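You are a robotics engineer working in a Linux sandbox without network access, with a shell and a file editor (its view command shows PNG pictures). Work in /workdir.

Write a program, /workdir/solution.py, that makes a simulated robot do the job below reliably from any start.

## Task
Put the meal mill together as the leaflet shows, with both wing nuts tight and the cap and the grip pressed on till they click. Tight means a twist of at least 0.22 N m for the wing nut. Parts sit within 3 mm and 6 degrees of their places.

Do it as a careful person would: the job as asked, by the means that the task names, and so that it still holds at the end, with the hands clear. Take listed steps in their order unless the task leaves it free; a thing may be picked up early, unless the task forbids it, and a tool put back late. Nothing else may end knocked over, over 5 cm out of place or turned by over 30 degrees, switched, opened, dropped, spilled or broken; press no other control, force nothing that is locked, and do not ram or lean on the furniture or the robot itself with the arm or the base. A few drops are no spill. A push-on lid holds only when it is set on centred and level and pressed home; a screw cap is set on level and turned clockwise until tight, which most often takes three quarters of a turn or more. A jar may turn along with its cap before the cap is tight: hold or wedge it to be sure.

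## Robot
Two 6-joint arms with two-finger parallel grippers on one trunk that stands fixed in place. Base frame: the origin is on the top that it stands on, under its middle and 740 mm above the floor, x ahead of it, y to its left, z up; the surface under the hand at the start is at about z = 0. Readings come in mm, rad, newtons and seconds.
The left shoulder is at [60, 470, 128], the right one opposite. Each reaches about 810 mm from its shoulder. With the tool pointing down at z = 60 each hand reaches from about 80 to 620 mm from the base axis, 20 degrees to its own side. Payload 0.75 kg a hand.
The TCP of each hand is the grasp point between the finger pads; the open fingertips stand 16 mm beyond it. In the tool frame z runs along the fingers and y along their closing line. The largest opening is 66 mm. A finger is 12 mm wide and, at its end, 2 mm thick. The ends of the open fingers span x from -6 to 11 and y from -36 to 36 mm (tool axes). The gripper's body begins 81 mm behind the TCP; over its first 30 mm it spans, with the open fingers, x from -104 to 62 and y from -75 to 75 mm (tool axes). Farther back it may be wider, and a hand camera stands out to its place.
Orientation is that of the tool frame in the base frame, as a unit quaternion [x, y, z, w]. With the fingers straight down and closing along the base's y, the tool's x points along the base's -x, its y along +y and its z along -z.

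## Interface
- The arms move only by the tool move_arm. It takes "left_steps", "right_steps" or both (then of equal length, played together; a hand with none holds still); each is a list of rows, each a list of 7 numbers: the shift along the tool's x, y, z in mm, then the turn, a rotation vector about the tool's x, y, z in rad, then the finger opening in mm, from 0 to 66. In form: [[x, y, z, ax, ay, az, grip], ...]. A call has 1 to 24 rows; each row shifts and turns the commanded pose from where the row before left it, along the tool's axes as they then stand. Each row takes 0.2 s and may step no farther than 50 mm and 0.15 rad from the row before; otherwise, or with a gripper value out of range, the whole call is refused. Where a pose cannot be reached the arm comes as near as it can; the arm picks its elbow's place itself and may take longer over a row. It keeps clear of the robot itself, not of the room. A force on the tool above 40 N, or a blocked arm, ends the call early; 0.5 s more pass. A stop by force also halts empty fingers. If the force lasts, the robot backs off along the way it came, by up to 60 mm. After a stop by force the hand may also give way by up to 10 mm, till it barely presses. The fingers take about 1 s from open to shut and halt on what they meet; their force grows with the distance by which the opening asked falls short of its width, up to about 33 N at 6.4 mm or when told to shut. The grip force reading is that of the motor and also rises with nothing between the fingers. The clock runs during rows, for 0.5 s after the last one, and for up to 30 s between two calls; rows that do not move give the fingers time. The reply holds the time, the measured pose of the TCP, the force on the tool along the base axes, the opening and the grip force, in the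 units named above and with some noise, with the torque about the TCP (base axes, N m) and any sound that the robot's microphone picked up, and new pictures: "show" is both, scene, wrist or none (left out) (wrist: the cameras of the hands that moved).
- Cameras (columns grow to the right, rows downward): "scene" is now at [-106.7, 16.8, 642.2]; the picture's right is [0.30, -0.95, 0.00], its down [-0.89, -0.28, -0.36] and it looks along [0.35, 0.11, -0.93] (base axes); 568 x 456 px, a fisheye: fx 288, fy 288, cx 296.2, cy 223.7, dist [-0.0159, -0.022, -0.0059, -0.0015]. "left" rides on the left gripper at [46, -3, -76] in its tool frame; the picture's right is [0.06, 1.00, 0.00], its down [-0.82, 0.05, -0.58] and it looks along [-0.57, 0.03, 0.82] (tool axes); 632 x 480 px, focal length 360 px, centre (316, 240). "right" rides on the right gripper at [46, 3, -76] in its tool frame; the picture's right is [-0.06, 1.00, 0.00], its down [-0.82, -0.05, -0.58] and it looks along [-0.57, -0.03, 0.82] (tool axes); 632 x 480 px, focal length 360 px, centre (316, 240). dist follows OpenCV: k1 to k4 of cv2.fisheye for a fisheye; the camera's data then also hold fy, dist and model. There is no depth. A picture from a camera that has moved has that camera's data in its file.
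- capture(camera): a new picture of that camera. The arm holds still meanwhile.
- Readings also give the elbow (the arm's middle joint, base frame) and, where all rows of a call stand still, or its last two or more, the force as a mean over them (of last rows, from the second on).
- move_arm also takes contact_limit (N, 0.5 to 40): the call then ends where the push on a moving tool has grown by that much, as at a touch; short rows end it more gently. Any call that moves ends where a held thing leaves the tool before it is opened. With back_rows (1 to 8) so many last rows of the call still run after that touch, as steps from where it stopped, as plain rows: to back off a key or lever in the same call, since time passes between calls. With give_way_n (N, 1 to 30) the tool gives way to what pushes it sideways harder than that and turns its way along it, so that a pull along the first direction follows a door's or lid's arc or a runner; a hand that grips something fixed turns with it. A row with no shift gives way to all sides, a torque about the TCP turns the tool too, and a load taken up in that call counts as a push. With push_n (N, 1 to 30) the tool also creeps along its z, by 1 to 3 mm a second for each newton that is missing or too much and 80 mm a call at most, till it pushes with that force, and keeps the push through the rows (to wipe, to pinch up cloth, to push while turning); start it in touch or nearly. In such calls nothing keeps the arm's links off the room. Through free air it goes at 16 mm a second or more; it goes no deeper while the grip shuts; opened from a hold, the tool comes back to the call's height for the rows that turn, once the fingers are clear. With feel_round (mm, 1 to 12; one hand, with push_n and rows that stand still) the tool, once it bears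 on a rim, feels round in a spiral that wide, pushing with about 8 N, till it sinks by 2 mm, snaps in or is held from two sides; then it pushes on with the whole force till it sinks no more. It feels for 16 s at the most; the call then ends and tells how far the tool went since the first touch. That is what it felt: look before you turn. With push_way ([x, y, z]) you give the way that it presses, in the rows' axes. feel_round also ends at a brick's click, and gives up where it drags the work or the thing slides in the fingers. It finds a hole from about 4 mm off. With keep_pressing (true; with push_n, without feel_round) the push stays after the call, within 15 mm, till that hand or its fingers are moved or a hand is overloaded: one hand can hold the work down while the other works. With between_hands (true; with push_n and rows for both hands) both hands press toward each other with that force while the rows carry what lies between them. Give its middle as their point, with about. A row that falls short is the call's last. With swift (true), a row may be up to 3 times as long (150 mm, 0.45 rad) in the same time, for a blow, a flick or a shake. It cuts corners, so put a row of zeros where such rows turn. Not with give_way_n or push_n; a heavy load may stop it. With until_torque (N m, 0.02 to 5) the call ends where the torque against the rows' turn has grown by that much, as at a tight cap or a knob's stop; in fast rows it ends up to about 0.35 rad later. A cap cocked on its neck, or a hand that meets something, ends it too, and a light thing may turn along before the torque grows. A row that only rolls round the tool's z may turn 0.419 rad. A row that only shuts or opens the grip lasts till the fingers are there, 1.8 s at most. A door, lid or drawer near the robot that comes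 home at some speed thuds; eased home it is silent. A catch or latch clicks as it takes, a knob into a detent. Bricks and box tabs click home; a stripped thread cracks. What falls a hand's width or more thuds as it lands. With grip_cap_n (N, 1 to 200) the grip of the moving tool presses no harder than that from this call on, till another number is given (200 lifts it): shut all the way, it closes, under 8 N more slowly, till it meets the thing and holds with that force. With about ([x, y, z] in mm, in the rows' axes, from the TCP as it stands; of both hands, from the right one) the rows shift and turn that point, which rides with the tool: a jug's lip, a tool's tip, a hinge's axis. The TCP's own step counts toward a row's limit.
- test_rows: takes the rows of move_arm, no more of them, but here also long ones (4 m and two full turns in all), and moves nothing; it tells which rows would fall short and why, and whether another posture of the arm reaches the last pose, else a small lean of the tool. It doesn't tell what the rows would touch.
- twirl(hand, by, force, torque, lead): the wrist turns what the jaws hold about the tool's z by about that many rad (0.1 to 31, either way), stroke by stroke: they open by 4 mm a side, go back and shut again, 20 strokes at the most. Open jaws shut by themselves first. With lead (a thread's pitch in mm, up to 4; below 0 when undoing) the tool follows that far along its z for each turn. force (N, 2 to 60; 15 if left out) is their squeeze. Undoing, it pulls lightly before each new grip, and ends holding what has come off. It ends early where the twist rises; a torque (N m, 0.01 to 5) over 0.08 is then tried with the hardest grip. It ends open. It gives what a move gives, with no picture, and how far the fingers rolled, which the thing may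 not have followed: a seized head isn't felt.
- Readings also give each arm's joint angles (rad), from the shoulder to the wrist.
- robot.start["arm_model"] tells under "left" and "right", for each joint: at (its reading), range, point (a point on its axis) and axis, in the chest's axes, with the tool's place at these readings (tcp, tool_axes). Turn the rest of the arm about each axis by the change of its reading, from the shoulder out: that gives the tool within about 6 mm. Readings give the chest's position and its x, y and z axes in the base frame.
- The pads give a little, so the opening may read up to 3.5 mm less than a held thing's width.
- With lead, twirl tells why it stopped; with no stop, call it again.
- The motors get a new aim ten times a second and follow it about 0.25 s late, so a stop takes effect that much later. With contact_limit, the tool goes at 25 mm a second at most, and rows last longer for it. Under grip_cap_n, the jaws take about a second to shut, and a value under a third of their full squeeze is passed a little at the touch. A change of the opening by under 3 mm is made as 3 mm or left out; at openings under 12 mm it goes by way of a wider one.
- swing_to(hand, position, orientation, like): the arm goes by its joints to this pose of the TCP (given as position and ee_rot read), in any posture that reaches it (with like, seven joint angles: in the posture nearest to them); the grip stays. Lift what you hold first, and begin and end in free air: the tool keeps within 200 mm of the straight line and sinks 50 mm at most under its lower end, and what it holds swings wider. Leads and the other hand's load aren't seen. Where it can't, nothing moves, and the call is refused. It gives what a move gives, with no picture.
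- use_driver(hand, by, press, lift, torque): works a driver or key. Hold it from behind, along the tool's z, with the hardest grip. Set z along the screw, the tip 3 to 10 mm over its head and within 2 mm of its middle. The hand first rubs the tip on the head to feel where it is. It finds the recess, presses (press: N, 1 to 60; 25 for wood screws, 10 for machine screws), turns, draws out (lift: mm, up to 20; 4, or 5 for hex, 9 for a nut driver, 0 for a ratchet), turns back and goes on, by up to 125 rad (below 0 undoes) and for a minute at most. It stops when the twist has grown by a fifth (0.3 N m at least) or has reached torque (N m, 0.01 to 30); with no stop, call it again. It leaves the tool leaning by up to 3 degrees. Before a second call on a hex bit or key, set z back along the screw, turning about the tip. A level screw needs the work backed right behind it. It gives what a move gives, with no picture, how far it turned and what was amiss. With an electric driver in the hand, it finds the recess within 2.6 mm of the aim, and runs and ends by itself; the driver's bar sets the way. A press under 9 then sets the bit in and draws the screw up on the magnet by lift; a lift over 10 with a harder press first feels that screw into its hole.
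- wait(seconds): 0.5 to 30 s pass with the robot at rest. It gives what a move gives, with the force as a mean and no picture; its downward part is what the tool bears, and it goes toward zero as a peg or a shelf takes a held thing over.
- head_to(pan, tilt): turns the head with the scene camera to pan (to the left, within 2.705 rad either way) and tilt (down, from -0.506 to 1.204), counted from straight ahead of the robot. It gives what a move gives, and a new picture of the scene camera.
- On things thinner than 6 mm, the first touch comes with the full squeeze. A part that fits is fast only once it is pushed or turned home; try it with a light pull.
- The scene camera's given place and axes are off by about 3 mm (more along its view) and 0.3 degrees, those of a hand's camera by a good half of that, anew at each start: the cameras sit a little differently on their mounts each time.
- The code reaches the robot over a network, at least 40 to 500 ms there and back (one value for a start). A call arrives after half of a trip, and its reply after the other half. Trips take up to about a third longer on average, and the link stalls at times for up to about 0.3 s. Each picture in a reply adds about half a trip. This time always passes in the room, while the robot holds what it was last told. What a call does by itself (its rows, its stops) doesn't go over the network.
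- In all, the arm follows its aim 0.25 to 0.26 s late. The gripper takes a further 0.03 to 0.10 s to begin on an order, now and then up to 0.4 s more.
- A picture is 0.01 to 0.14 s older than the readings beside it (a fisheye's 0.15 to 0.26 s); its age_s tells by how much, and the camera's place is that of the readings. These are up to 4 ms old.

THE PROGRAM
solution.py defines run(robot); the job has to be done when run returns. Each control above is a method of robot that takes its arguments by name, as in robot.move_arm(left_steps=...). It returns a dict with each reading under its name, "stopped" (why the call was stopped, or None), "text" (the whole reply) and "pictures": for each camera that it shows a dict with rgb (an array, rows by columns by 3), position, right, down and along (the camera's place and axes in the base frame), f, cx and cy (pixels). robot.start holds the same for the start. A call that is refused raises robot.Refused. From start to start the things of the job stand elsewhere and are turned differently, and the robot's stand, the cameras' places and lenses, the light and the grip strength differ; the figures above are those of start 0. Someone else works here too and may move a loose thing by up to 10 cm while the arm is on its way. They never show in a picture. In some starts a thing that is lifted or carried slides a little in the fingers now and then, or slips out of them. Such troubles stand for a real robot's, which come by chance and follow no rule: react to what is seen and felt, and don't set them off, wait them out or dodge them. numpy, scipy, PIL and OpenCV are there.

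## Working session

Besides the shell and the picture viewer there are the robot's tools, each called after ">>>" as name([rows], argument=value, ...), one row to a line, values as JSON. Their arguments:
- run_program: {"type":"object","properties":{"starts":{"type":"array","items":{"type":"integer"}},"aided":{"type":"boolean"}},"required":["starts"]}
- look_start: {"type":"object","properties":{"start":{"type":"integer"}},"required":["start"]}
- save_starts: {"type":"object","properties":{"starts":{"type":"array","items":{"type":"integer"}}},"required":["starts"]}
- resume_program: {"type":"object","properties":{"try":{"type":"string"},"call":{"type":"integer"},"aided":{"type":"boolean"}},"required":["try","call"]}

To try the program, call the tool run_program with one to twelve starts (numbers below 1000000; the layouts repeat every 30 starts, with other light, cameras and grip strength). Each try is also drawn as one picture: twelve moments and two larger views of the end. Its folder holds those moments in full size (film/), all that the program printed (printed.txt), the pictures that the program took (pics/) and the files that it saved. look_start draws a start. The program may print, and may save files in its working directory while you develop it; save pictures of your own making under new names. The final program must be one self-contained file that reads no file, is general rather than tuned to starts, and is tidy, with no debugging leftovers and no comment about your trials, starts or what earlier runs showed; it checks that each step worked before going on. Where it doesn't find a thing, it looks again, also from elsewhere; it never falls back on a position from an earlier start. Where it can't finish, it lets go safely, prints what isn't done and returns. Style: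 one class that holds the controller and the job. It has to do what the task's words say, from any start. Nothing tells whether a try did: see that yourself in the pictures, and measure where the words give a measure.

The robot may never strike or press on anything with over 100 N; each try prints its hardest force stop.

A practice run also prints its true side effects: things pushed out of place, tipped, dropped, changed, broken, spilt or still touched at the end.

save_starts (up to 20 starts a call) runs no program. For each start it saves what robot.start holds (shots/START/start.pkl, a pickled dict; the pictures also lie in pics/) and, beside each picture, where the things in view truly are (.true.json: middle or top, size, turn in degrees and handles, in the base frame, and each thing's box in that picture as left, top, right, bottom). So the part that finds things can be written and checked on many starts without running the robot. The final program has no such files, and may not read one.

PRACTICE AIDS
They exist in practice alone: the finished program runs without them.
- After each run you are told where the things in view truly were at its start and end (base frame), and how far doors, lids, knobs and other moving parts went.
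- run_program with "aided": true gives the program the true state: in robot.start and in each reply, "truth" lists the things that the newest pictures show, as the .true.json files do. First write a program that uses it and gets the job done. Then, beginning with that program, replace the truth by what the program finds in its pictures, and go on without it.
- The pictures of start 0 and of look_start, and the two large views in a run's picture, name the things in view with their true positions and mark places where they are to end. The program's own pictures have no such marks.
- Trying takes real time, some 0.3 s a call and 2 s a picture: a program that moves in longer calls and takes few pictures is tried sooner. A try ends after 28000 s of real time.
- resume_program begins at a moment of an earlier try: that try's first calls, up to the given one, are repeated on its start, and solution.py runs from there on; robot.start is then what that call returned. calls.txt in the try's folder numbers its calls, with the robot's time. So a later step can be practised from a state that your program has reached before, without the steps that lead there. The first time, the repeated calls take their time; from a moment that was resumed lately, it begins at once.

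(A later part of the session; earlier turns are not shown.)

```bash
cd /workdir; cat src/b_models.py src/b_parts.py; cat src/f_plan.py
```

```text
# -------------------------------------------------------------------------- the hand

FINGER = ((-30, -15.2, 18.1, 2.8, 19.6), (16, -1.3, 8.5, -0.4, 1.3))      # z, x from, to, y from, to
FINGER_ROOT = ((-75, -24, 24, 4, 24), (-44, -27, 27, 3, 24), (-30, -18, 19, 2.8, 20))
HAND_BOXES = ((-22, 22, -76, 76, -108, -75), (20, 66, -13, 13, -92, -66), (-105, -25, -28, 28, -138, -91),
              (-33, 33, -32, 32, -235, -81))


def finger_loft(sections, opening, side=1, grow=0.0):
    return capped(*(rectangle(x0 - grow, x1 + grow,
                              *sorted(side * (opening / 2 + y) for y in (y0 - grow, y1 + grow)),
                              z + grow * (z > 0)) for z, x0, x1, y0, y1 in sections))


def fingers(opening, grow=0.0, sections=FINGER_ROOT[:2] + FINGER):
    return [finger_loft(sections, opening, side, grow) for side in (-1, 1)]


def planes_of(lofts):
    """The bounding planes of each loft's convex hull, as one padded array."""
    planes = [np.unique(ConvexHull(loft.reshape(-1, 3)).equations.round(6), axis=0) for loft in lofts]
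    return np.array([np.resize(p, (max(map(len, planes)), 4)) for p in planes], np.float32)


HAND_BODY = [box(*size) for size in HAND_BOXES]
BODY_PLANES = planes_of(HAND_BODY)
FINGER_PLANES = planes_of([finger_loft(FINGER, 0), finger_loft(FINGER_ROOT, 0)])
HAND_CLOUD = cloud_of(solid(*HAND_BODY, *fingers(FULL_OPENING)), 10)
HAND_CORNERS = np.unique(np.concatenate([loft[1:-1].reshape(-1, 3) for loft in (*HAND_BODY, *fingers(1.0))]), axis=0)


def within(points, low, high):
    """The points that lie inside a box."""
    (x, y, z), low, high = points.T, np.float32(low), np.float32(high)
    return points.take(np.flatnonzero((x > low[0]) & (x < high[0]) & (y > low[1]) & (y < high[1])
                                      & (z > low[2]) & (z < high[2])), axis=0)


def gap(points, planes):
    """The least distance, or somewhat less, of any of the points from any of the hulls."""
    if not len(points):
        return np.inf
    flat = planes.reshape(-1, 4)
    return float((flat[:, :3] @ points.T + flat[:, 3:]).reshape(*planes.shape[:2], -1).max(1).min())


def rod(start, end, radius):
    """The loft of a rod of the robot."""
    axis = unit(np.subtract(end, start))
    u = unit(np.cross(axis, (0.3, 0.5, 0.8)))
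    ring = circle(radius, 0, int(radius / 2))[:, :2] @ [u, np.cross(axis, u)]
    return np.linspace(start, end, int(norm(np.subtract(end, start)) / 14) + 2)[:, None] + ring


FEET = solid(rod((-10, 0, -10), (-70, 0, 680), 42), lathe((58, 0), (58, 60), (0, 60)),
             *(lathe((112, 0), (112, 14), (72, 16), (72, 85), (60, 90), (60, 165), (0, 165)) + shoulder * (1, 1, 0)
               for shoulder in SHOULDER.values()))
FEET_CLOUD = cloud_of(FEET, 10)


# ------------------------------------------------------------------------- the parts
# Each has its origin in the middle of its bottom. Ears, lugs and wings lie along y.

ROUND = 24
PITCHES = (0, -12, 12, -24, 24, -33, 33, -40, 40, -44, 46, 50, 54)
STEEP_PITCHES = (*PITCHES, -50, -60, 62, -72, 72, -84, 84)


def pinches(width, spots, depth, pitches=PITCHES, headings=(0,), cost=0.0, axes=np.eye(4)):
    """Grips that close on a spot of a part, depth behind the fingertips. The first spot is best."""
    return [Record(width=width, cost=cost + 0.3 * rank + abs(pitch) / 100,
                   pose=shift(*spot) @ axes @ pointing(radians(heading), radians(pitch)) @ shift(-3, 0, depth - 16))
            for rank, spot in enumerate(spots) for heading in headings for pitch in pitches]


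def round_pinches(width, z, depth=5, headings=(0,)):
    """Grips across a turned part; those off its axis are for when it lies on its side."""
    return [*pinches(width, [(0, 0, z)], depth, STEEP_PITCHES, headings),
            *(grip for x in (-2.5, 2.5) for grip in pinches(width, [(x, 0, z)], depth, (-43, -40, 47, 50), headings))]


def kind_of(colour, lofts, order=ROUND, tilts=(0,), grips=(), painted=None):
    """A kind of thing. It looks the same at order turns, and can rest at these tilts about y.

    Those that are pairs also give a roll about its own axis; nothing is set down like that.
    """
    mesh = solid(*lofts)
    middle = (mesh.corners.min(0) + mesh.corners.max(0)) / 2
    rests = [ry(tilt) @ rz(roll) @ shift(*-middle) for tilt, roll in radians([np.r_[t, 0][:2] for t in tilts])]
    radius = norm(mesh.corners - middle, axis=1).max()
    cloud = cloud_of(mesh, 3.0 if len(grips) or len(lofts) > 9 and radius < 200 else 6.0 if radius < 90 else 12.0)
    for grip in grips:
        seen = placed(inv(grip.pose), cloud)
        grip.run_up = max(55.0, 40 - seen[(abs(seen[:, :2]) < (35, grip.width / 2 + 25)).all(1), 2].min())
    return Record(colour=colour, mesh=mesh, paint=solid(*lofts[:painted]), cloud=cloud, middle=middle,
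                  radius=radius, order=order,
                  rests=[shift(z=-placed(rest, mesh.corners)[:, 2].min()) @ rest for rest in rests],
                  grips=[g for g in grips if gap(placed(inv(g.pose), cloud), BODY_PLANES) > 8])


def tray_ring(inset, z):
    return octagon(inset - 28.6, 28.6 - inset, inset - 27, 59.4 - inset, z, 2.2)


POST = 74.0
CRANK_ARM = 110.0
LEG = np.array([(-49.6, 33.6), (-41.6, 30.6), (49.6, 30.6), (49.6, 49.6), (-49.6, 49.6)])
WING = placed(rz(pi / 2) @ rx(pi / 2),
              prism([(7.5, 2), (12, 3), (19, 12), (19, 20), (12.3, 21), (7.5, 13)], -2, 2))
PANELS = list(product(range(6, 200, 88), range(-204, 200, 102)))
WALL_PINCHES = [Record(width=2.0, cost=0.1 + abs(pitch) / 100 + abs(abs(side) - 30) / 200,
                       pose=rz(radians(side)) @ shift(48.5, 0, 47) @ ry(radians(24))
                       @ pointing(way * pi / 2, radians(pitch)) @ shift(-3, 0, -8))
                for side in (-45, -30, -15, 0, 15, 30, 45) for way in (-1, 1) for pitch in (-20, 0, 20, 35)]

KINDS = {
    'mill': kind_of('red', [
        box(-73.8, 58.8, -83.6, 83.6, 0.4, 8), box(-49.6, 49.6, -49.6, 49.6, 46.8, 73.4),
        box(40, 49.6, -31, 31, 8, 46.8), prism(LEG, 8, 46.8)[:-1], prism(LEG[::-1] * (1, -1), 8, 46.8)[:-1],
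        lathe((37, 73.4), (37, 95.2), (29.1, 95.2), (29.1, 80.1), (23.6, 80.1), (23.6, 74.2), (4.6, 74.2),
              (4.6, 74.1), count=32),
        *(lathe((5, 8), (5, 8.6), (0, 9.5), count=12) + (x, y, 0) for x in (-57.9, 43.7) for y in (-69.6, 69.6)),
        *both_ways(soft_box(-12.4, 12.4, 46, 86.1, 49.2, 72.4, 1.6), mouth(rectangle(28.8, 36.7, -6, 6, 95.2)),
                   lathe((3.85, 73), (3.85, 206.1), (2.9, 207.9), (0, 207.9), count=16) + (0, POST, 0))], 1),
    'pan': kind_of('dark', [
        soft_box(-5.5, 5.5, -59.2, -26.5, 8.3, 31.4, 1.4),
        capped(tray_ring(0, 0), tray_ring(0, 33.6), tray_ring(0.4, 33.6), tray_ring(0.4, 1.2))], 1,
        grips=[*pinches(11, [(0, -50, 22), (0, -46, 22)], 10, (0, -8, 8, -15, 15, -20, 20, -25, 25, -35, 35, 45), (90, 270)),
               *pinches(58, [(0, 10, 24), (0, -12, 24), (0, 35, 24)], 8, PITCHES, (90, 270), 0.5),
               *pinches(1.2, [(0, 59, 27)], 8, PITCHES, (0, 180), 1.0)], painted=1),
    'shaft': kind_of('steel', [
        lathe((0, 0), (2.8, 0), (4, 2), (4, 22), (8, 22), (8, 27.5), square(10, 27.5), square(10, 91),
              (5, 96.6), (5, 166), square(7.1, 166), square(7.1, 178.2), (2.9, 184), (2.9, 193.2), (1.5, 196),
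              (0, 196))], 4, (91.2,),
        pinches(10, [(0, 0, 135), (0, 0, 110)], 12, STEEP_PITCHES, (0, 22, 45, 68))),
    'cone burr': kind_of('dark', [
        lathe(square(10.3, 0), (20.7, 0), (17.75, 17), (12.35, 34), square(10.3, 34), square(10.3, 0))], 4, (0, 104, 180),
        pinches(37, [(0, 0, 13), (0, 0, 19)], 8, STEEP_PITCHES, range(0, 90, 15))),
    'worm': kind_of('gold', [
        lathe(square(10.4, 0), (11.1, 0), (11.1, 32), square(10.4, 32), square(10.4, 0))], 4, (0, 90),
        pinches(23, [(0, 0, 19)], 8, STEEP_PITCHES, range(0, 90, 15))),
    'ring burr': kind_of('dark', [
        lathe((23.3, 0), (28.75, 0), (28.75, 28), (23.3, 28), (23.3, 0), count=32),
        *both_ways(box(-4.5, 4.5, 28.4, 35.6, 8, 17.7))], 2, (0,),
        pinches(58, [(0, 0, 20), (0, 0, 16)], 8, STEEP_PITCHES, range(45, 136, 9))),
    'hopper': kind_of('steel', [
        lathe((31, 0), (32.6, 0), (32.6, 14.5), (57.8, 66), (55.5, 66), (29.9, 13.4), (23.3, 13), (23.3, 10), (31, 10),
              (31, 0), count=32),
        *both_ways(box(-12.8, 12.8, 56.5, 87.6, 60.2, 66), mouth(circle(5.05, 66), 0, POST))], 2,
        grips=WALL_PINCHES, painted=1),
    'spacer': kind_of('dark', [lathe((4.8, 0), (8.8, 0), (8.8, 20), (5.0, 20), (4.8, 0))], ROUND, (0, 90),
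                      round_pinches(18, 12, 6)),
    'bridge': kind_of('red', [
        box(-14, 14, -90, 90, 0, 10), mouth(circle(8.1, 10)), *both_ways(mouth(circle(4.8, 10), 0, POST))], 2,
        grips=[*pinches(28, [(0, 0, 5), (0, 20, 5), (0, -20, 5)], 4, PITCHES[:9], (90,)),
               *pinches(28, [(0, 0, 8), (0, 35, 8), (0, -35, 8)], 3, PITCHES[:9], (90,), 0.6)]),
    'bush': kind_of('gold', [
        lathe((5.1, 0), (7.8, 0), (7.8, 10), (12, 10), (12, 22), (5.1, 22), (5.1, 0))], ROUND, (0, 90, 180),
        [*round_pinches(24, 16.5, 4), *pinches(24, [(0, 0, 14)], 4, (-140, -130, 130, 140))]),
    'wing nut': kind_of('gold', [lathe((4.3, 0), (8, 0), (8, 11), (4.3, 11), (4.3, 0)), *both_ways(WING)], 2,
                        (0, 90, (90, 18), (90, -18)),
                        [*round_pinches(38, 16),
                         *pinches(37, [(0, 0, 16)], 7, (-84, -72, -60, 62, 72, 84), (-18, 18), 1.5),
                         *pinches(11, [(-4, 0, 5.5)], 4, PITCHES[:9], (90, 270), 1.0, ry(-pi / 2))]),
    'setting ring': kind_of('gold', [lathe((5.1, 0), (16.2, 0), (16.2, 13.5), (5.1, 13.5), (5.1, 0))], ROUND, (0, 90),
                            round_pinches(32, 9)),
    'crank': kind_of('dark', [
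        lathe((0, 0), (11.9, 0), (11.9, 13.7), square(7.1, 13.7), square(7.1, 0)),
        box(10, CRANK_ARM - 9, -7, 7, 5.1, 12.4),
        lathe((0, 0), (10.8, 0), (10.8, 13.7), (0, 13.7)) + (CRANK_ARM, 0, 0),
        lathe((3.9, 13.7), (3.9, 42), (2.5, 44.8), (0, 44.8), count=16) + (CRANK_ARM, 0, 0)], 1,
        grips=pinches(14, [(30, 0, 9), (45, 0, 9), (65, 0, 9)], 5, PITCHES[:9], (0, 180)), painted=3),
    'grip': kind_of('wood', [
        lathe((0, 1), (4.2, 1), (4.2, 0), (13, 0), (13.1, 34), (15.5, 46), (13, 55.8), (6.5, 59.7), (0, 59.7))],
        ROUND, (0, 87), [*pinches(26, [(0, 0, 26)], 8, STEEP_PITCHES), *pinches(31, [(0, 0, 45)], 10)]),
    'cap': kind_of('dark', [lathe((0, 1), (3.2, 1), (3.2, 0), (9.7, 0), (9.7, 15.7), (5.8, 19.8), (0, 19.8))], ROUND,
                   (0, 90, 180), [*round_pinches(20, 10, 6), *pinches(20, [(0, 0, 9)], 5, (-140, -130, 130, 140))]),
    'block': kind_of('brown', [box(-35, 35, -55, 55, 0, 26)], 2),
    'board': kind_of('brown', [box(-50, 50, -50, 50, 0, 12),
                               *(box(x - 3, x + 3, y - 3, y + 3, 12, 20) for x in (-26, 26) for y in (-26, 26))], 4),
    'rest': kind_of('brown', [box(-6, 6, -39, 39, 0, 12), *both_ways(box(-28, 28, 39, 51, 0, 12))], 2),
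    'tin': kind_of('gold', [lathe((66, 0), (66, 150)), lathe((66, 150), (66, 176), (0, 176))], painted=1),
    'leaflet': kind_of('red', [placed(shift(-75) @ ry(-pi / 3), loft) for loft in (
        *(mouth(rectangle(x + 12, x + 36, y + 34, y + 68, 0.1)) for x, y in PANELS), box(0, 303, -209, 209, -3, 0),
        *(mouth(rectangle(x, x + 88, y, y + 102, 0)) for x, y in PANELS))], 1, painted=len(PANELS)),
}

    # ---------------------------------------------------------------------- planning

    def named(self, name):
        return self.all_named(name)[0]

    def seat_of(self, step):
        return self.named(step.base).pose @ step.seat

    def way_of(self, step):
        return self.named(step.base).pose[:3, :3] @ step.way

    def pan_corridor(self):
        """Points on the table in front of the mill, where the pan has to pass."""
        return placed(self.mill.pose, list(product(range(-190, -50, 5), range(-30, 31, 5), [10])))

    def free_places(self, thing):
        """Some poses on the table, well apart, in which a part could be set down."""
        kind, spots = thing.kind, placed(self.mill.pose, WORK_AREA)
        spots = spots[(spots[:, 0] > 80) & (spots[:, 0] < 560) & (abs(WORK_AREA[:, 1]) < 440)]
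        points = np.r_[self.fixtures([thing]), placed(self.mill.pose, [circle(r, 0, 60) for r in (60, 115)])[0:2].reshape(-1, 3)]
        if not self.is_seated('pan'):
            points = np.r_[points, self.pan_corridor(), self.pan_corridor() - (30, 0, 0)]
        near = cKDTree(points[points[:, 2] < 260, :2])
        room = near.query(spots[:, :2])[0]
        merit = np.where(room > 30, room.clip(0, 90 + kind.radius) - 0.12 * abs(spots[:, 1]), -np.inf)
        places = []
        for _ in range(12):
            if merit.max() > -np.inf:
                spot = spots[merit.argmax()]
                merit[norm(spots - spot, axis=1) < 100] = -np.inf
                places += [pose for pose in resting_poses(kind, *spot[:2], step=30) if pose[2, 2] > -0.9 and abs(pose[2, 1]) < 0.1
                           and near.query(placed(pose, kind.cloud[::5])[:, :2])[0].min() > 20]
        return places

    def first_costs(self, hand, tools, grips, rise):
        """The least that grips at these tool poses can cost: by reach, lean and the table alone."""
        costs = np.full(tools.shape[:-2], np.inf)
        lowest = (tools[..., 2, :3] @ HAND_CORNERS.T.astype(tools.dtype)).min(-1) + tools[..., 2, 3]
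        widths = np.array([grip.width for grip in grips])[:, None]
        slant = abs(tools[..., 2, 1])
        fine = (lowest - slant * (widths / 2 + 7) > 1.2) & (slant < 0.5) & (tools[..., 2, 2] < 0.2)
        room = np.minimum(joint_room(self.joints_for(hand, tools[fine])),
                          joint_room(self.joints_for(hand, shift(*rise) @ tools[fine])))
        costs[fine] = np.where(room > 0.02, 0.03 / (room.clip(0, 1) + 0.05), np.inf)
        return costs + 2 * slant * (widths > 5) + np.array([grip.cost for grip in grips])[:, None] / 2

    def least_gap(self, hand, poses, points, opening):
        """The least clearance at some tool poses; the test ends at the first one that fails."""
        least = 12.0
        for joints in self.joints_for(hand, np.array(poses)):
            if joint_room(joints) < -0.02:
                return 0.0
            least = min(least, self.clearance(hand, joints, points, opening, enough=least, laden=False))
            if least < 1.2:
                return 0.0
        return least

    def table_cost(self, hand, kind, pose, grip, points):
        """What the lack of room adds to the cost of a grip on a part that rests at this pose."""
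        tool, opening = pose @ grip.pose, min(FULL_OPENING, grip.width + 14)
        poses = [tool @ shift(z=-back) for back in (0, 20, grip.run_up)]
        least = self.least_gap(hand, poses, np.r_[points, placed(pose, kind.cloud).astype(np.float32)], opening)
        least = min(least, self.least_gap(hand, [shift(z=35) @ tool], points, grip.width))
        return 2.5 / least if least > 1.2 else np.inf

    def seat_cost(self, hand, step, seat, grip, points):
        """The same for a part on its way to the seat; also how far before it to let go."""
        way, kind, best = self.way_of(step), KINDS[step.name], (np.inf, 0.0)
        for drop in np.linspace(0, step.drop, int(step.drop / 4) + 2):
            pose = shift(*(-drop * way)) @ seat
            tool = pose @ grip.pose
            least = self.least_gap(hand, [tool @ shift(z=-back) for back in (0, 20, grip.run_up - 15)], points,
                                   min(FULL_OPENING, grip.width + 9))
            if least > 1.2:
                best = min(best, (2.5 / least + drop / 15, drop))
            if least > 5:
                break
        if best[0] < np.inf:
            poses = [shift(*(-ahead * way)) @ seat @ grip.pose
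                     for ahead in np.linspace(step.entry, best[1], int(step.entry / 25) + 2)[:-1]]
            least = self.least_gap(hand, poses, points, grip.width)
            best = (best[0] + 2.5 / least if least > 1.2 else np.inf, best[1])
        return best

    def plan(self, thing, step=None, without=()):
        """The first of the cheapest moves that bring a part to its seat, or just to a free spot.

        On its way the part may be set down on the table, to turn it or to change hands.
        """
        kind, grips, hands = thing.kind, thing.kind.grips, list(SIDE)
        points = self.fixtures([thing, *without])
        poses = np.array([grip.pose for grip in grips])[:, None]
        turns = rz(np.arange(kind.order) * 2 * pi / kind.order)
        places = [thing.pose, *self.free_places(thing)]
        # costs[place, hand, grip, turn] start as lower bounds, and are made true where they matter.
        costs = np.array([[self.first_costs(hand, place @ turns @ poses, grips, (0, 0, 35)) for hand in hands]
                          + np.array(0.8 * (place[2, 2] < 0.9)) for place in places])
        costs += np.array([[1.5 * sum(failure == (hand, id(grip)) for failure in self.failures) for grip in grips]
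                           for hand in hands])[..., None]
        tables, allowed = Record(costs=costs, least=costs.min(-1), known=np.zeros(costs.shape, bool)), set()
        if step:
            seats = self.seat_of(step) @ rz(np.arange(step.order) * 2 * pi / step.order)
            costs = np.array([self.first_costs(hand, seats @ poses, grips, -step.entry * self.way_of(step))
                              for hand in hands]) + self.seat_bias(step, seats, poses)
            goals = Record(costs=costs, least=costs.min(-1), known=np.zeros(costs.shape, bool))
            drops = np.zeros(costs.shape)
        for count in range(4000):
            # values[n][hand, grip] is the cost still to come for a held part, with n more stops allowed.
            values = [goals.least if step else tables.least[1:].min(0, initial=np.inf)]
            stops = []
            for _ in range(3 if step else 0):
                onward = (tables.least[1:] + values[-1]).min((1, 2), initial=np.inf)
                stops.append(tables.least[1:] + onward[:, None, None] + 2.5)
                values.append(np.minimum(values[0], stops[-1].min(0, initial=np.inf)))
            place, chain = 0, []
            for level in range(len(values) - 1, -1, -1):
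                total = tables.least[place] + values[level]
                h, g = np.unravel_index(total.argmin(), total.shape)
                if np.isinf(total[h, g]):
                    return None
                chain.append((place, h, g, tables.costs[place, h, g].argmin()))
                if step and values[level][h, g] == values[0][h, g]:
                    chain.append((h, g, goals.costs[h, g].argmin()))
                    break
                place = 1 + (stops[level - 1] if step else tables.least[1:])[:, h, g].argmin()
                chain.append((place, h, g, tables.costs[place, h, g].argmin()))
            unknown = [at for at in chain if not (tables if len(at) == 4 else goals).known[at]]
            for at in unknown:
                (h, g, k), book = at[-3:], tables if len(at) == 4 else goals
                if book is tables:
                    extra = self.table_cost(hands[h], kind, places[at[0]] @ turns[k], grips[g], points)
                else:
                    extra, drops[at] = self.seat_cost(hands[h], step, seats[k], grips[g], points)
                book.costs[at] += max(extra - (0.4 if book is tables else 0.8) - count / 250, -0.1)
                book.known[at], book.least[at[:-1]] = True, book.costs[at[:-1]].min()
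            for at in chain[:2] * (not unknown):
                if len(at) == 4 and at not in allowed:
                    hand, tool = hands[at[1]], places[at[0]] @ turns[at[3]] @ grips[at[2]].pose
                    allowed.add(at)
                    if not all(self.allowed(hand, self.joints_for(hand, tool @ shift(z=-back)), len(allowed) < 30)
                               for back in (0, 55)):
                        tables.costs[at], unknown = np.inf, [at]
                        tables.least[at[:-1]] = tables.costs[at[:-1]].min()
            if not unknown:
                (_, h, g, k), end = chain[:2]
                final = len(end) == 3
                return Record(hand=hands[h], grip=grips[g], turn=turns[k], final=final, moves=len(chain) // 2,
                              goal=inv(self.seat_of(step)) @ seats[end[-1]] if final
                              else places[end[0]] @ turns[end[-1]], drop=drops[end] if final else 0.0)
        return None

    def seat_bias(self, step, seats, poses):
        """What a stage adds to the cost of each grip and turn at its seat."""
        if step.name == 'crank':
            return np.where(seats[:, :3, 0] @ self.mill.pose[:3, 1] < -0.7, 0.0, np.inf)
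        if step.name == 'pan':
            return np.where(poses[..., 1, 3] < -25, 0.0, np.inf)
        return np.where(abs(poses[..., 2, 1]) < 0.6, 0.0, np.inf)

    def loose_parts(self, but=None):
        return [thing for thing in self.things if thing.kind.grips and not thing.seated and thing is not but]

    def blocker(self, thing, step):
        """The loose part that leaves no room to move this one, if there is such a part."""
        near = cKDTree(placed(thing.pose, thing.kind.cloud))
        if step and step.name == 'pan':
            near = cKDTree(np.r_[near.data, self.pan_corridor()])
        others = sorted(self.loose_parts(thing), key=lambda t: near.query(placed(t.pose, t.kind.cloud))[0].min())
        if self.plan(thing, step, others):
            return next(t for i, t in enumerate(others) if self.plan(thing, step, others[:i + 1]))
        return None

    def can_pick(self, thing, points):
        """Whether some hand could take a part up among these points."""
        kind = thing.kind
        poses = thing.pose @ rz(np.arange(kind.order) * 2 * pi / kind.order)
        for hand in SIDE:
            costs = self.first_costs(hand, poses @ np.array([grip.pose for grip in kind.grips])[:, None], kind.grips,
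                                     (0, 0, 35))
            if any(self.table_cost(hand, kind, poses[k], kind.grips[g], points) < np.inf
                   for g, k in zip(*np.nonzero(costs < np.inf))):
                return True
        return False

    def misplaced(self):
        """The loose parts that lie in the pan's way, or that the growing mill would put out of reach."""
        corridor, points = cKDTree(self.pan_corridor()[:, :2]), self.fixtures(self.loose_parts())
        seats, found = {'mill': self.mill.pose}, []
        for step in STAGES:
            for thing in self.all_named(step.name) * (step.name not in seats and step.name != 'pan'):
                if not thing.seated and (corridor.query(placed(thing.pose, thing.kind.cloud)[:, :2])[0].min() < 8
                                         or not self.can_pick(thing, points)):
                    found.append(thing)
            seats[step.name] = seats[step.base] @ step.seat
            points = np.r_[points, placed(seats[step.name], KINDS[step.name].cloud).astype(np.float32)]
        return found
```

```bash
cd /workdir; sed -n 1,300p src/g_work.py
```

```text
    # ---------------------------------------------------------------------- handling

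    def track(self, hand):
        """Finds, in a picture by the hand's own camera, how its load lies in the fingers. Returns the view."""
        arm, tool, view = self.arms[hand], self.pose_at(hand), self.look(hand)
        load, sigma, pinch = arm.load, (1.5, 0.5, 1.5, 0.02, 0.06, 0.03), tool @ shift(3, 0, 9)
        load.pose = tool @ arm.held
        slid, screens = Record(**vars(load)), [joined(self.seated_parts())]
        improve([view], load, sigma, pinch, hops_for(load.kind, (0, 2.5), (2, 2.5), (4, 0.1)), screens)
        if load.fit < 0.6:
            starts = [pinch @ shift(z=z) @ ry(tilt) @ inv(pinch) @ slid.pose
                      for z in (-5, 0, 5) for tilt in np.linspace(-0.6, 0.6, 13)]
            locate([view], slid, starts, 8, (3, 3, 3, 0.05, 0.05, 0.05), level=False, keep=5)
            improve([view], slid, sigma, pinch, hops_for(load.kind, (4, 0.06)), screens)
            if slid.fit > load.fit + 0.06:
                load.pose, load.fit = slid.pose, slid.fit
        arm.held = inv(tool) @ load.pose
        return view

    def check_hold(self, hand):
        """Looks how far the load has shifted in the fingers and, if that is much, notes its new place."""
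        arm = self.arms[hand]
        held, kind = arm.held, arm.load.kind
        self.track(hand)
        moved = norm(placed(arm.held, kind.cloud) - placed(held, kind.cloud), axis=1).mean()
        self.report('   hold moved %.1f' % moved, arm.load, self.pose_at(hand) @ held)
        if moved < 2 + kind.radius / 50:
            arm.held, arm.load.pose = held, self.pose_at(hand) @ held

    def side_views(self, hand, target, count):
        """Pictures of the work by the other hand, from sides well apart and clear of this hand's later poses."""
        arm, views = self.arms[hand], []
        own = unit(target - (self.pose_at(hand) @ arm.lens)[:3, 3])
        keep_off = [self.arm_cloud(hand, q) for q in self.joints_for(hand, np.array(arm.later)) if joint_room(q) > -0.5]

        def cost_of(rays):
            alike = sum((unit(rays[:, :2]) @ unit(view.pose[:2, 2])) ** 2 for view in views)
            return (4 * alike + (unit(rays) @ own) ** 2 + norm(rays, axis=1) / 150 + abs(unit(rays)[:, 2])
                    + self.random.uniform(0, 0.15, len(rays)))

        for _ in range(count):
            if self.face(OTHER[hand], target, 22, (180, 220, 270, 330), (8, 18, 30, 42), cost_of, keep_off, 90):
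                views.append(self.look(OTHER[hand]))
        return views

    def seated_parts(self, *without):
        return [thing for thing in self.things if thing.seated and not any(thing is other for other in without)]

    def turning_parts(self):
        """What can turn and lean on the mill: the shaft, or later the crank, and then what rides on it."""
        names = ('crank', 'grip') if self.is_seated('crank') else ('shaft', 'cone burr', 'worm', 'setting ring')
        return [thing for name in names for thing in self.all_named(name) if thing.seated]

    def move_turning(self, pose):
        """Notes a new pose of the first turning part, for those on it too."""
        parts = self.turning_parts()
        change = pose @ inv(parts[0].pose)
        for part in parts:
            part.pose = change @ part.pose

    def right_turning(self):
        """Takes the shaft to stand in the middle of its bearing and of the bridge, and the crank to hang on it."""
        for first in self.turning_parts()[:1]:
            foot = self.mill.pose @ STAGES[1].seat
            x, y, z = placed(inv(foot), self.named('bridge').pose[:3, 3]) if self.is_seated('bridge') else (0, 0, 1)
            pose = foot @ nudge([0, 0, 0, -y / z, x / z, 0]) @ rz(heading_of(inv(foot) @ first.pose))
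            self.move_turning(pose @ CRANK_STAGE.seat @ DROOP if first.name == 'crank' else pose)

    def fit_turning(self, views, group, screens):
        """Fits the turning parts, joined as a group, to the views. Returns the freedom that they have."""
        if self.is_seated('crank'):
            pivot, sigma, kind = group.pose, (0.5, 0.5, 0.7, 0.03, 0.03, 0.1), KINDS['crank']
            hub = shift(*pivot[:3, 3])
            group.pose = max(hub @ rz(np.arange(-0.9, 0.91, 0.03)) @ inv(hub) @ pivot,
                             key=lambda pose: match(views, kind, pose, 5))
            pivot, hops = group.pose, hops_for(kind, (3, 0.04), (4, 0.03), (5, 0.025))
        else:
            lean = 0.004 if self.is_seated('bush') else 0.03
            headings = [np.arctan2(*view.pose[1::-1, 2]) for view in views[1:] or views]
            leans = (lean, lean if abs(np.sin(headings[0] - headings[-1])) > 0.4 else 0.0007)
            pivot, sigma = shift(*placed(group.pose, (0, 0, 15))) @ rz(headings[0]), (0.1, 0.1, 0.5, *leans, 0.1)
            hops = hops_for(KINDS['shaft'], *((3 + i, size * leans[i]) for size in (1.5, 0.7) for i in (0, 1)))
        freedom = loose(group, sigma, pivot)
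        improve(views, group, sigma, pivot, hops, screens)
        return freedom

    def sight(self, hand, focus, thing=None, sides=2):
        """Fits the cameras, the turning parts and one more thing to pictures of the mill near a point.

        The thing is the hand's load, or else a part that is given. Returns the views.
        """
        arm = self.arms[hand]
        arm.trim = np.eye(4)
        if thing is None:
            thing, sigma, views = arm.load, (2, 2, 2, 0.03, 0.03, 0.02), [self.track(hand)]
        else:
            sigma = (3, 3, 0.3, 0.003, 0.003, 0.02) if thing.name == 'pan' else (1, 1, 3, 0.02, 0.02, 0.1)
            views = [self.look(hand)]
        views += self.side_views(hand, focus, sides)
        self.right_turning()
        given, turning = views[0].pose, self.turning_parts()
        riding = any(thing is part for part in turning)
        groups = [joined(self.seated_parts(thing, *turning))]
        groups += [joined([part for part in turning if part is not thing])] if turning else []
        freedoms = [loose(view, (1, 1, 1, 0.004, 0.004, 0.004), shift(*focus)) for view in views]
        refine(views, groups[:1], freedoms, (6, 4, 3, 2), [*groups[1:], thing], focus)
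        if turning:
            freedoms.append(self.fit_turning(views, groups[1], [groups[0], *[thing] * (not riding)]))
            self.move_turning(groups[1].pose)
        if thing is arm.load:
            thing.pose = views[0].pose @ inv(given) @ thing.pose
        freedoms.append(loose(thing, sigma, shift(*middle_of(thing))))
        improve(views, thing, sigma, freedoms[-1].pivot, hops_for(thing.kind, (0, 2.5), (1, 2.5), (2, 2.5)), groups)
        freedoms = [loose(free.item, free.sigma, free.pivot, free.pivot @ free.rest) for free in freedoms]
        refine(views, [*groups, thing], freedoms, (9, 6, 4, 3, 2, 2), focus=focus)
        if turning:
            pose = thing.pose
            self.move_turning(groups[1].pose)
            thing.pose, turning[0].fit = pose, groups[1].fit
        tool = thing.pose @ inv(arm.held) if thing is arm.load else views[0].pose @ inv(arm.lens)
        arm.trim = inv(self.pose_at(hand)) @ tool
        return views

    def grasp(self, thing, hand, grip):
        """Closes the hand, which stands before a part, on it. Returns whether it holds it."""
        arm, goal = self.arms[hand], thing.pose @ grip.pose
        self.straight(hand, goal @ shift(z=-12), 7)
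        self.straight(hand, goal, 4)
        if self.error_from(hand, goal, goal[:3, 2]) > 1.5:
            self.settle(hand, goal, goal[:3, 2], tolerance=1.2, tries=2)
        self.report('grasp', Record(pose=self.pose_at(hand)), goal)
        self.open_to(hand, 0)
        if abs(arm.opening + 1.5 - grip.width) > 3 + grip.width / 8:
            self.report('bad width %.1f' % arm.opening, thing, thing.pose)
            self.release(hand, grip)
            return False
        arm.held = inv(self.pose_at(hand)) @ thing.pose
        arm.held[1, 3] = inv(grip.pose)[1, 3]
        arm.load, arm.width = thing, arm.opening
        return True

    def pick(self, thing, move):
        """Takes a part up from where it rests. Returns whether the hand holds it."""
        hand, grip, arm = move.hand, move.grip, self.arms[move.hand]
        thing.pose = thing.pose @ move.turn
        self.park(OTHER[hand])
        poses = [thing.pose @ grip.pose @ shift(z=-back) for back in (0, 20, 32, grip.run_up)]
        openings = np.minimum(grip.width + np.array([32, 22, 14]), FULL_OPENING)
        gaps = [min(7, self.least_gap(hand, poses, self.fixtures([thing]), opening)) for opening in openings]
        arm.order = next(opening for opening, room in zip(openings, gaps) if room > gaps[-1] - 0.3)
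        if not self.travel(hand, self.joints_for(hand, poses[-1])):
            return False
        self.straight(hand, poses[2])
        view, before = self.look(hand), thing.pose
        locate([view], thing, [before], 4, (1.5, 1.5, 0.7, 0.004, 0.004, 0.03), level=False)
        self.report('pre-grasp', thing, before)
        if thing.score < 0.25:
            thing.pose = before
            self.straight(hand, poses[-1])
            return False
        move.origin = thing.pose
        if not self.grasp(thing, hand, grip):
            return False
        self.straight(hand, shift(z=35) @ self.pose_at(hand), 6)
        before = thing.pose
        self.track(hand)
        self.report('in hand', thing, before)
        slid = norm(middle_of(thing) - placed(before, thing.kind.middle))
        if thing.fit < 0.48 + 0.12 * (slid > 7) - 0.07 * self.doubts[thing.name]:
            self.doubts[thing.name] += 1
            self.lower(move, move.origin)
            return False
        return True

    def release(self, hand, grip):
        """Lets go and backs away."""
        self.arms[hand].load = None
        self.open_to(hand, grip.width + 9)
        self.straight(hand, self.pose_at(hand) @ shift(z=15 - grip.run_up))

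    def lower(self, move, place):
        """Lowers the load, which is over a resting pose, till it touches down, and lets go of it."""
        hand, arm = move.hand, self.arms[move.hand]
        thing, goal, usual = arm.load, place @ inv(arm.held), place @ move.grip.pose
        if thing.fit < 0.5 or not self.least_gap(hand, [shift(z=2) @ goal], self.fixtures([thing]), arm.width):
            lowest = [placed(pose, thing.kind.mesh.corners)[:, 2].min() for pose in (place, usual @ arm.held)]
            goal = shift(z=np.clip(lowest[0] - lowest[1], 0, 15)) @ usual
        self.straight(hand, shift(z=10) @ goal, 7)
        self.straight(hand, shift(z=-0.5) @ goal, 3, touching=True)
        self.report('set down', thing, place)
        self.release(hand, move.grip)
        thing.pose = place

    def set_down(self, move, place):
        """Carries the load to a resting pose and leaves it there. Returns whether it got there."""
        if not self.travel(move.hand, self.joints_for(move.hand, shift(z=40) @ place @ move.grip.pose)):
            return False
        self.track(move.hand)
        self.lower(move, place)
        return True

    def put_away(self, move):
        """Sets the load down at a free spot, or else where it came from."""
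        hand, thing, grip = move.hand, self.arms[move.hand].load, move.grip
        turns, points = rz(np.arange(thing.kind.order) * 2 * pi / thing.kind.order), self.fixtures([thing])
        places = np.concatenate([[move.origin], *(place @ turns for place in self.free_places(thing))])
        costs = self.first_costs(hand, (places @ grip.pose)[None], [grip], (0, 0, 40))[0] + (places[:, 2, 2] < 0.9)
        chosen = (places[i] for i in np.argsort(costs)[:200] if i and costs[i] < np.inf
                  and self.table_cost(hand, thing.kind, places[i], grip, points) < 1
                  and self.allowed(hand, self.joints_for(hand, places[i] @ grip.pose), False))
        if not any(self.set_down(move, place) for place in (*islice(chosen, 3), move.origin)):
            raise RuntimeError(f'there is no way to put the {thing.name} down')

    # ----------------------------------------------------------------------- fitting

    def before_seat(self, step, move, distance):
        """The pose of a part on its way, so far before its seat."""
        pose = self.seat_of(step) @ shift(*(-distance * step.seat[:3, :3].T @ step.way)) @ move.goal
        if step.name == 'bridge' and distance > 40:
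            pose = shift(*(placed(self.named('shaft').pose, (0, 0, 196)) - self.mill.pose[:3, 3])[:2]) @ pose
        return pose

    def tool_for(self, step, move, distance):
        return self.before_seat(step, move, distance) @ inv(self.arms[move.hand].held)

    def ahead(self, step, move):
        """How far the load has still to go."""
        return (self.seat_of(step) - self.arms[move.hand].load.pose)[:3, 3] @ self.way_of(step)

    def advance(self, step, move, distance, stride):
        """Moves the load on along its way, a stride at a time, till it falls short. Returns whether it got there."""
        ahead = self.ahead(step, move)
        for target in np.linspace(ahead, distance, int(abs(ahead - distance) / stride) + 2)[1:]:
            self.straight(move.hand, self.tool_for(step, move, target), 2.5, touching=True, onward=True)
            if self.ahead(step, move) - target > 4.5:
                return False
        return True

    def wiggle(self, step, move):
        """Presses the load lightly on what stops it, while it circles and turns a little."""
        hand, share = move.hand, np.linspace(0, 1, 24)
        sway = 1.4 * np.sin(pi * share) * [np.cos(6 * pi * share), np.sin(6 * pi * share)]
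        poses = (self.before_seat(step, move, self.ahead(step, move) - 3.5) @ shift(*sway)
                 @ rz(step.slew * np.sin(2 * pi * share)) @ inv(self.arms[hand].held))
        path = self.joints_for(hand, poses)
        if joint_room(path).min() > -JOINT_SPARE:
            self.follow(hand, path, touching=True, onward=True)

    def astray(self, step, move):
        """How far the load's nose is beside its way."""
        offset = (self.arms[move.hand].load.pose - self.before_seat(step, move, self.ahead(step, move)))[:3]
        return norm(np.cross(offset @ np.append(step.nose, 1), self.way_of(step)))

    def has_room(self, step, move):
        """Whether the hand can get to the seat with the load as it lies in the fingers."""
        hand, arm = move.hand, self.arms[move.hand]
        tools = [self.tool_for(step, move, distance) for distance in (step.entry, step.gates[0], move.drop)]
        path, points = self.joints_for(hand, np.array(tools)), self.fixtures([arm.load])
        return (joint_room(path).min() > -JOINT_SPARE
                and all(self.clearance(hand, q, points, arm.width, enough=2, laden=False) > -2 for q in path))

    def aim_at(self, step, move, gate):
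        """Lines the load up, by sight, just before a gate. Returns whether that worked."""
        hand, way, arm = move.hand, self.way_of(step), self.arms[move.hand]
        for attempt in range(4):
            self.sight(hand, placed(self.before_seat(step, move, gate), step.nose))
            self.report('sighted', arm.load, self.before_seat(step, move, gate + 4))
            if gate != step.gates[0]:
                self.lead_shaft()
            if not self.has_room(step, move):
                return False
            fit = min(arm.load.fit, self.named('crank').fit if step.base == 'crank' else 1)
            error = self.error_from(hand, self.tool_for(step, move, self.ahead(step, move)))
            sure = error < 3 + attempt / 2 and fit > 0.5 - 0.08 * attempt
            miss = self.settle(hand, self.tool_for(step, move, gate + (4 if sure else 7)), way, 4.0)
            self.report('settled %.2f' % miss, arm.load, self.before_seat(step, move, gate + 4))
            if sure:
                return True
        return False

    def lead_shaft(self):
        """Takes it that the part which is threaded on the loose shaft leads it upright."""
        if not self.is_seated('bush'):
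            self.right_turning()

    def pass_gate(self, step, move, gate):
        """Leads the load through a gate, and from the last one on to its seat. Returns whether it got there."""
        hand, load, last = move.hand, self.arms[move.hand].load, gate == step.gates[-1]
        past = move.drop + step.click if last else gate - 9
        for attempt in range(4):
            if gate != step.gates[0] and not attempt:
                self.advance(step, move, gate + 3, 14)
            elif not self.aim_at(step, move, gate):
                break
            for wiggles in range(2):
                if wiggles:
                    self.wiggle(step, move)
                if self.advance(step, move, max(gate - 9, past), 5) and past < gate - 9:
                    self.advance(step, move, past - step.beyond, 10)
```

```bash
cd /workdir; sed -n 300,600p src/g_work.py
```

```text
                    self.advance(step, move, past - step.beyond, 10)
                self.check_hold(hand)
                short = self.ahead(step, move) - past
                self.report('gate %d/%d short %.1f' % (gate, wiggles, short), load, self.before_seat(step, move, gate))
                if short < -5.5 or self.astray(step, move) > 6 or load.fit < 0.25:
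                    break
                if short < (4 if past < gate - 9 else 3):
                    self.lead_shaft()
                    return True
            back = max(8, gate + 6 - self.ahead(step, move))
            self.straight(hand, shift(*(-back * self.way_of(step))) @ self.pose_at(hand), 3, touching=True)
        return False

    def seat_error(self, step, move, thing, sides):
        """Finds a part that was let go on the mill. Returns how far it stands off its seat."""
        sigma, screens = (1, 1, 3, 0.02, 0.02, 0.1), self.seated_parts()
        thing.pose = self.before_seat(step, move, 0) @ step.rest
        views = self.sight(move.hand, middle_of(thing), thing, sides)
        best = thing.fit + 0.08, thing.fit, thing.pose
        for distance in range(0, int(step.gates[0]) + 8, 6) if thing.fit < 0.62 else ():
            thing.pose = self.before_seat(step, move, distance) @ step.rest
            if thing.kind.order in (2, 4) and thing.name != 'bridge':
                best_turn(views, thing)
            refine(views, [thing], [loose(thing, sigma)], (9, 5, 3, 2), screens)
            best = max(best, (thing.fit, thing.fit, thing.pose), key=lambda trial: trial[0])
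        _, thing.fit, thing.pose = best
        home = self.before_seat(step, move, 0) @ step.rest
        self.report('let go', thing, home)
        return max((home - thing.pose)[:3, 3] @ self.way_of(step), 25 * norm(np.cross(home[:3, 2], thing.pose[:3, 2])))

    def recover(self, thing):
        """Looks on the table for a part that was lost. Returns whether it is found."""
        self.forget(thing)
        for everywhere in (False, True, False, True):
            self.search(thing.name, everywhere)
            for other in self.all_named(thing.name):
                if not (other.seated or other.sure):
                    self.inspect(other)
            if thing.name not in self.missing():
                return True
        return False

    def insert(self, step, move):
        """Brings the load to its seat and lets go of it there. Returns whether it sits there."""
        hand, arm = move.hand, self.arms[move.hand]
        thing, first = arm.load, step.gates[0]
        entry = shift(z=30 * step.way[0]) @ self.tool_for(step, move, step.entry)
        if not (self.has_room(step, move) and self.travel(hand, self.joints_for(hand, entry))):
            return False
        self.straight(hand, self.tool_for(step, move, step.entry))
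        arm.later = [self.tool_for(step, move, distance) @ shift(z=-back)
                     for distance, back in ((step.entry, 0), (first, 0), (0, 0), (0, move.grip.run_up - 15))]
        if step.entry > first + 40:
            self.sight(hand, middle_of(thing), sides=1)
            self.report('entry', thing, self.before_seat(step, move, step.entry))
        self.straight(hand, self.tool_for(step, move, first + 11), 5)
        for _ in range(3):
            gates = [gate for gate in step.gates if gate < self.ahead(step, move) + 3] or step.gates[-1:]
            try:
                if not all(self.pass_gate(step, move, gate) for gate in gates):
                    break
                if step.click:
                    self.push_home(hand, middle_of(thing), self.way_of(step), step.click + 6)
            except InterruptedError as slip:
                print(slip)
            self.release(hand, move.grip)
            for sides in (1, 2):
                error = self.seat_error(step, move, thing, sides)
                if thing.fit > 0.55:
                    break
            home = error < max(2.2, move.drop - 1) + step.click
            if thing.fit < 0.45 and self.recover(thing):
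                return False
            if thing.fit < 0.45:
                if thing.fit < 0.25 or not home:
                    raise RuntimeError(f'the {thing.name} is lost')
                thing.pose = self.before_seat(step, move, 0) @ step.rest
                self.things.append(thing)
            if home:
                thing.seated = True
                return True
            self.open_to(hand, move.grip.width + 12)
            if not self.grasp(thing, hand, move.grip):
                return False
        self.straight(hand, self.tool_for(step, move, step.entry), 5, touching=True)
        self.straight(hand, entry)
        return False

    # --------------------------------------------------------------------- fastening

    def stand_over(self, thing, height, opening, offset=3.6):
        """Brings fingertips, as upright as can be, to a height on the axis of a part on the mill.

        Returns the hand that stands there, or None.
        """
        point = placed(thing.pose, (0, 0, height))
        for lean, hand in product(range(0, 31, 2), sorted(SIDE, key=lambda hand: norm(SHOULDER[hand] - point))):
            axes = pointing(np.arctan2(*(point - SHOULDER[hand])[1::-1]), radians(lean)) @ shift(-offset, 0, -16)
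            poses = shift(*point) @ shift(z=np.array([0, 32])) @ axes
            if joint_room(self.joints_for(hand, poses)).min() > 0.04:
                break
        else:
            return None
        self.park(OTHER[hand])
        self.arms[hand].order = FULL_OPENING
        if not self.travel(hand, self.joints_for(hand, poses[1])):
            return None
        self.arms[hand].later = [pose @ rz(roll) for pose in poses for roll in np.linspace(-2.8, 2.8, 9)]
        self.sight(hand, point, thing)
        self.open_to(hand, opening)
        goal = shift(*placed(thing.pose, (0, 0, height))) @ axes
        miss = self.settle(hand, goal, tolerance=0.8)
        self.report('over lean %d miss %.1f' % (lean, miss), Record(pose=self.pose_at(hand)), goal)
        return hand if miss < 2.5 else None

    def roll(self, hand, angle, pace=0.14, **options):
        """Turns the last joint alone, clockwise from above, to an angle. Returns whether it got there."""
        arm = self.arms[hand]
        goal = np.append(arm.stance[:5], SIDE[hand] * angle)
        first = np.append(arm.stance[:5], arm.goal[5])
        path = np.linspace(first, goal, int(abs(goal - first).max() / pace) + 2)[1:]
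        return self.follow(hand, path, touching=True, onward=True, **options)

    def twist(self, hand):
        """The torque with which the work resists a clockwise turn."""
        return -np.dot(self.reply[hand + '_moment'], forward(hand, self.arms[hand].joints)[:3, 2])

    def tighten(self, nut):
        """Runs a wing nut down its post, with the fingers as a fork between its wings."""
        bottom = self.named('bridge').pose[2, 3] + 10
        hand = self.stand_over(nut, bottom + 10.5 - nut.pose[2, 3], 50, 0.0)
        if not hand:
            return False
        arm, last, tight = self.arms[hand], 2.7, False
        arm.stance, wings = arm.goal, (inv(self.pose_at(hand)) @ nut.pose)[:2, 1]
        angle = (SIDE[hand] * arm.joints[5] + np.arctan2(wings[1], wings[0]) + 2.8) % pi - 2.8
        for stroke in range(16):
            self.roll(hand, angle)
            self.open_to(hand, 22)
            if not self.roll(hand, last, 0.07, until_torque=0.16):
                self.report('stop twist %.2f at %.2f' % (self.twist(hand), SIDE[hand] * arm.joints[5]), nut, nut.pose)
                for angle in np.arange(SIDE[hand] * arm.joints[5], last + 0.1, 0.025):
                    self.roll(hand, angle)
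                    self.report('  twist %.2f at %.3f/%.3f' % (self.twist(hand), angle, SIDE[hand] * arm.joints[5]), nut, nut.pose)
                    tight = self.twist(hand) > TIGHT
                    if tight:
                        break
            self.report('stroke twist %.2f' % self.twist(hand), nut, nut.pose)
            self.roll(hand, SIDE[hand] * arm.joints[5] - 0.3)
            self.open_to(hand, 50)
            self.peek(hand, nut)
            if tight:
                break
            angle = last - pi - 0.95
        self.straight(hand, shift(z=32) @ self.pose_at(hand))
        return self.confirm(nut, hand, bottom) and tight

    def peek(self, *_):
        pass

    def confirm(self, thing, hand, height):
        """Whether a part that was driven home is seen at this height."""
        self.open_to(hand, FULL_OPENING)
        start = shift(z=height - thing.pose[2, 3]) @ thing.pose
        thing.pose = start
        views = self.sight(hand, middle_of(thing), thing, 1)
        if thing.name == 'wing nut':
            locate(views, thing, start @ rz(np.arange(0, pi, 0.15)), 3, (0.5, 0.5, 3, 0.02, 0.02, 0.1), level=False)
        self.report('confirm', thing, start)
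        return thing.pose[2, 3] < height + 2.0

    def press(self, step, thing):
        """Pushes on the top of a part with the closed fingers, by small steps, till it clicks."""
        hand = self.stand_over(thing, thing.kind.mesh.corners[:, 2].max() + 3, 0)
        if not hand:
            return False
        arm, clicks = self.arms[hand], self.clicks
        start, rest, push = self.pose_at(hand), np.array(self.reply[hand + '_wrist_force']), np.zeros(3)
        for _ in range(50):
            clicked = self.clicks > clicks
            aside = 0.12 * (push[:2] - push[:2].clip(-3, 3))
            moved = self.send(hand, [shift(*aside, -2.5 if push[2] < 18 else -1.2) @ arm.aim])
            push = self.reply[hand + '_wrist_force'] - rest
            self.report('push %s' % push.round(), Record(pose=self.pose_at(hand)), start)
            if clicked or not moved or push[2] > 34 or norm((self.pose_at(hand) - start)[:2, 3]) > 6:
                break
        self.straight(hand, start, 3, touching=True, onward=True)
        self.straight(hand, shift(z=29) @ start)
        return self.confirm(thing, hand, self.seat_of(step)[2, 3]) and self.clicks > clicks

    def square_crank(self):
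        """Turns the crank by its grip till it lies along the bridge, as in the leaflet."""
        grip, axis = self.named('grip'), self.mill.pose
        for _ in range(3):
            x, y, _ = placed(inv(axis), grip.pose[:3, 3])
            hand = abs(x) > 2 and self.stand_over(grip, 40, 48)
            if not hand:
                break
            x, y, _ = placed(inv(axis), grip.pose[:3, 3])
            turn = axis @ rz(np.arctan2(-x, -y)) @ inv(axis)
            goal = turn @ self.pose_at(hand)
            self.open_to(hand, 0)
            self.straight(hand, goal, 2, touching=True, onward=True)
            self.release(hand, Record(width=40, run_up=55))
            self.move_shaft(turn @ self.named('shaft').pose)
            self.confirm(grip, hand, grip.pose[2, 3])

    # ----------------------------------------------------------------------- the job

    def report(self, *_):
        pass

    def fetch(self, step):
        """A loose part for a stage, just seen from near; None if none can be found."""
        side, searches = np.sign(step.seat[1, 3]), 0
        for _ in range(9):
            spare = [thing for thing in self.all_named(step.name) if not thing.seated]
            if not spare:
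                self.search(step.name, searches % 2 == 1)
                searches += 1
                continue
            thing = max(spare, key=lambda thing: side * thing.pose[1, 3])
            if self.inspect(thing):
                return thing
        return None

    def handle(self, thing, step=None, depth=0):
        """Makes one move with a part, or with one that is in its way.

        Returns whether the part has come to its seat or, without a stage, to a free spot.
        """
        move = self.plan(thing, step)
        if move is None:
            blocker = self.blocker(thing, step) if depth < 2 else None
            if blocker is not None and self.inspect(blocker):
                self.handle(blocker, None, depth + 1)
            return False
        try:
            if self.pick(thing, move):
                if self.insert(step, move) if move.final else self.set_down(move, move.goal):
                    return move.final or not step
                if self.arms[move.hand].load is not None and not self.set_down(move, move.origin):
                    raise RuntimeError(f'there is no way to put the {thing.name} down')
        except InterruptedError as slip:
            print(slip)
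            self.straight(move.hand, shift(z=30) @ self.pose_at(move.hand))
            self.forget(thing)
            self.search(thing.name, False)
        else:
            self.failures.append((move.hand, id(move.grip)))
        return False

    def make_room(self):
        """Moves the parts that are in the way to free spots."""
        for _ in range(10):
            misplaced = self.misplaced()
            if not misplaced:
                break
            thing = misplaced[self.random.integers(len(misplaced))]
            if self.inspect(thing):
                self.handle(thing)
            elif thing.name in self.missing():
                self.search(thing.name, False)

    def fit_part(self, step):
        """Does one stage of the leaflet. Returns whether it is done."""
        for _ in range(10):
            thing = self.fetch(step)
            if thing is None:
                return False
            clicks = self.clicks
            if self.handle(thing, step):
                if step.name == 'wing nut':
                    return any(self.tighten(thing) for _ in range(2))
                return not step.click or self.clicks > clicks or any(self.press(step, thing) for _ in range(3))
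        return False

    def prepare(self):
        """Calibrates the arms and finds all things. Returns whether the mill was found."""
        if not self.find_mill():
            return False
        for hand in SIDE:
            self.park(hand)
        self.find_clutter()
        self.find(self.survey(self.calibrate()), ['block', 'board', *self.missing()])
        if self.missing():
            self.search(None, True)
        return True
```

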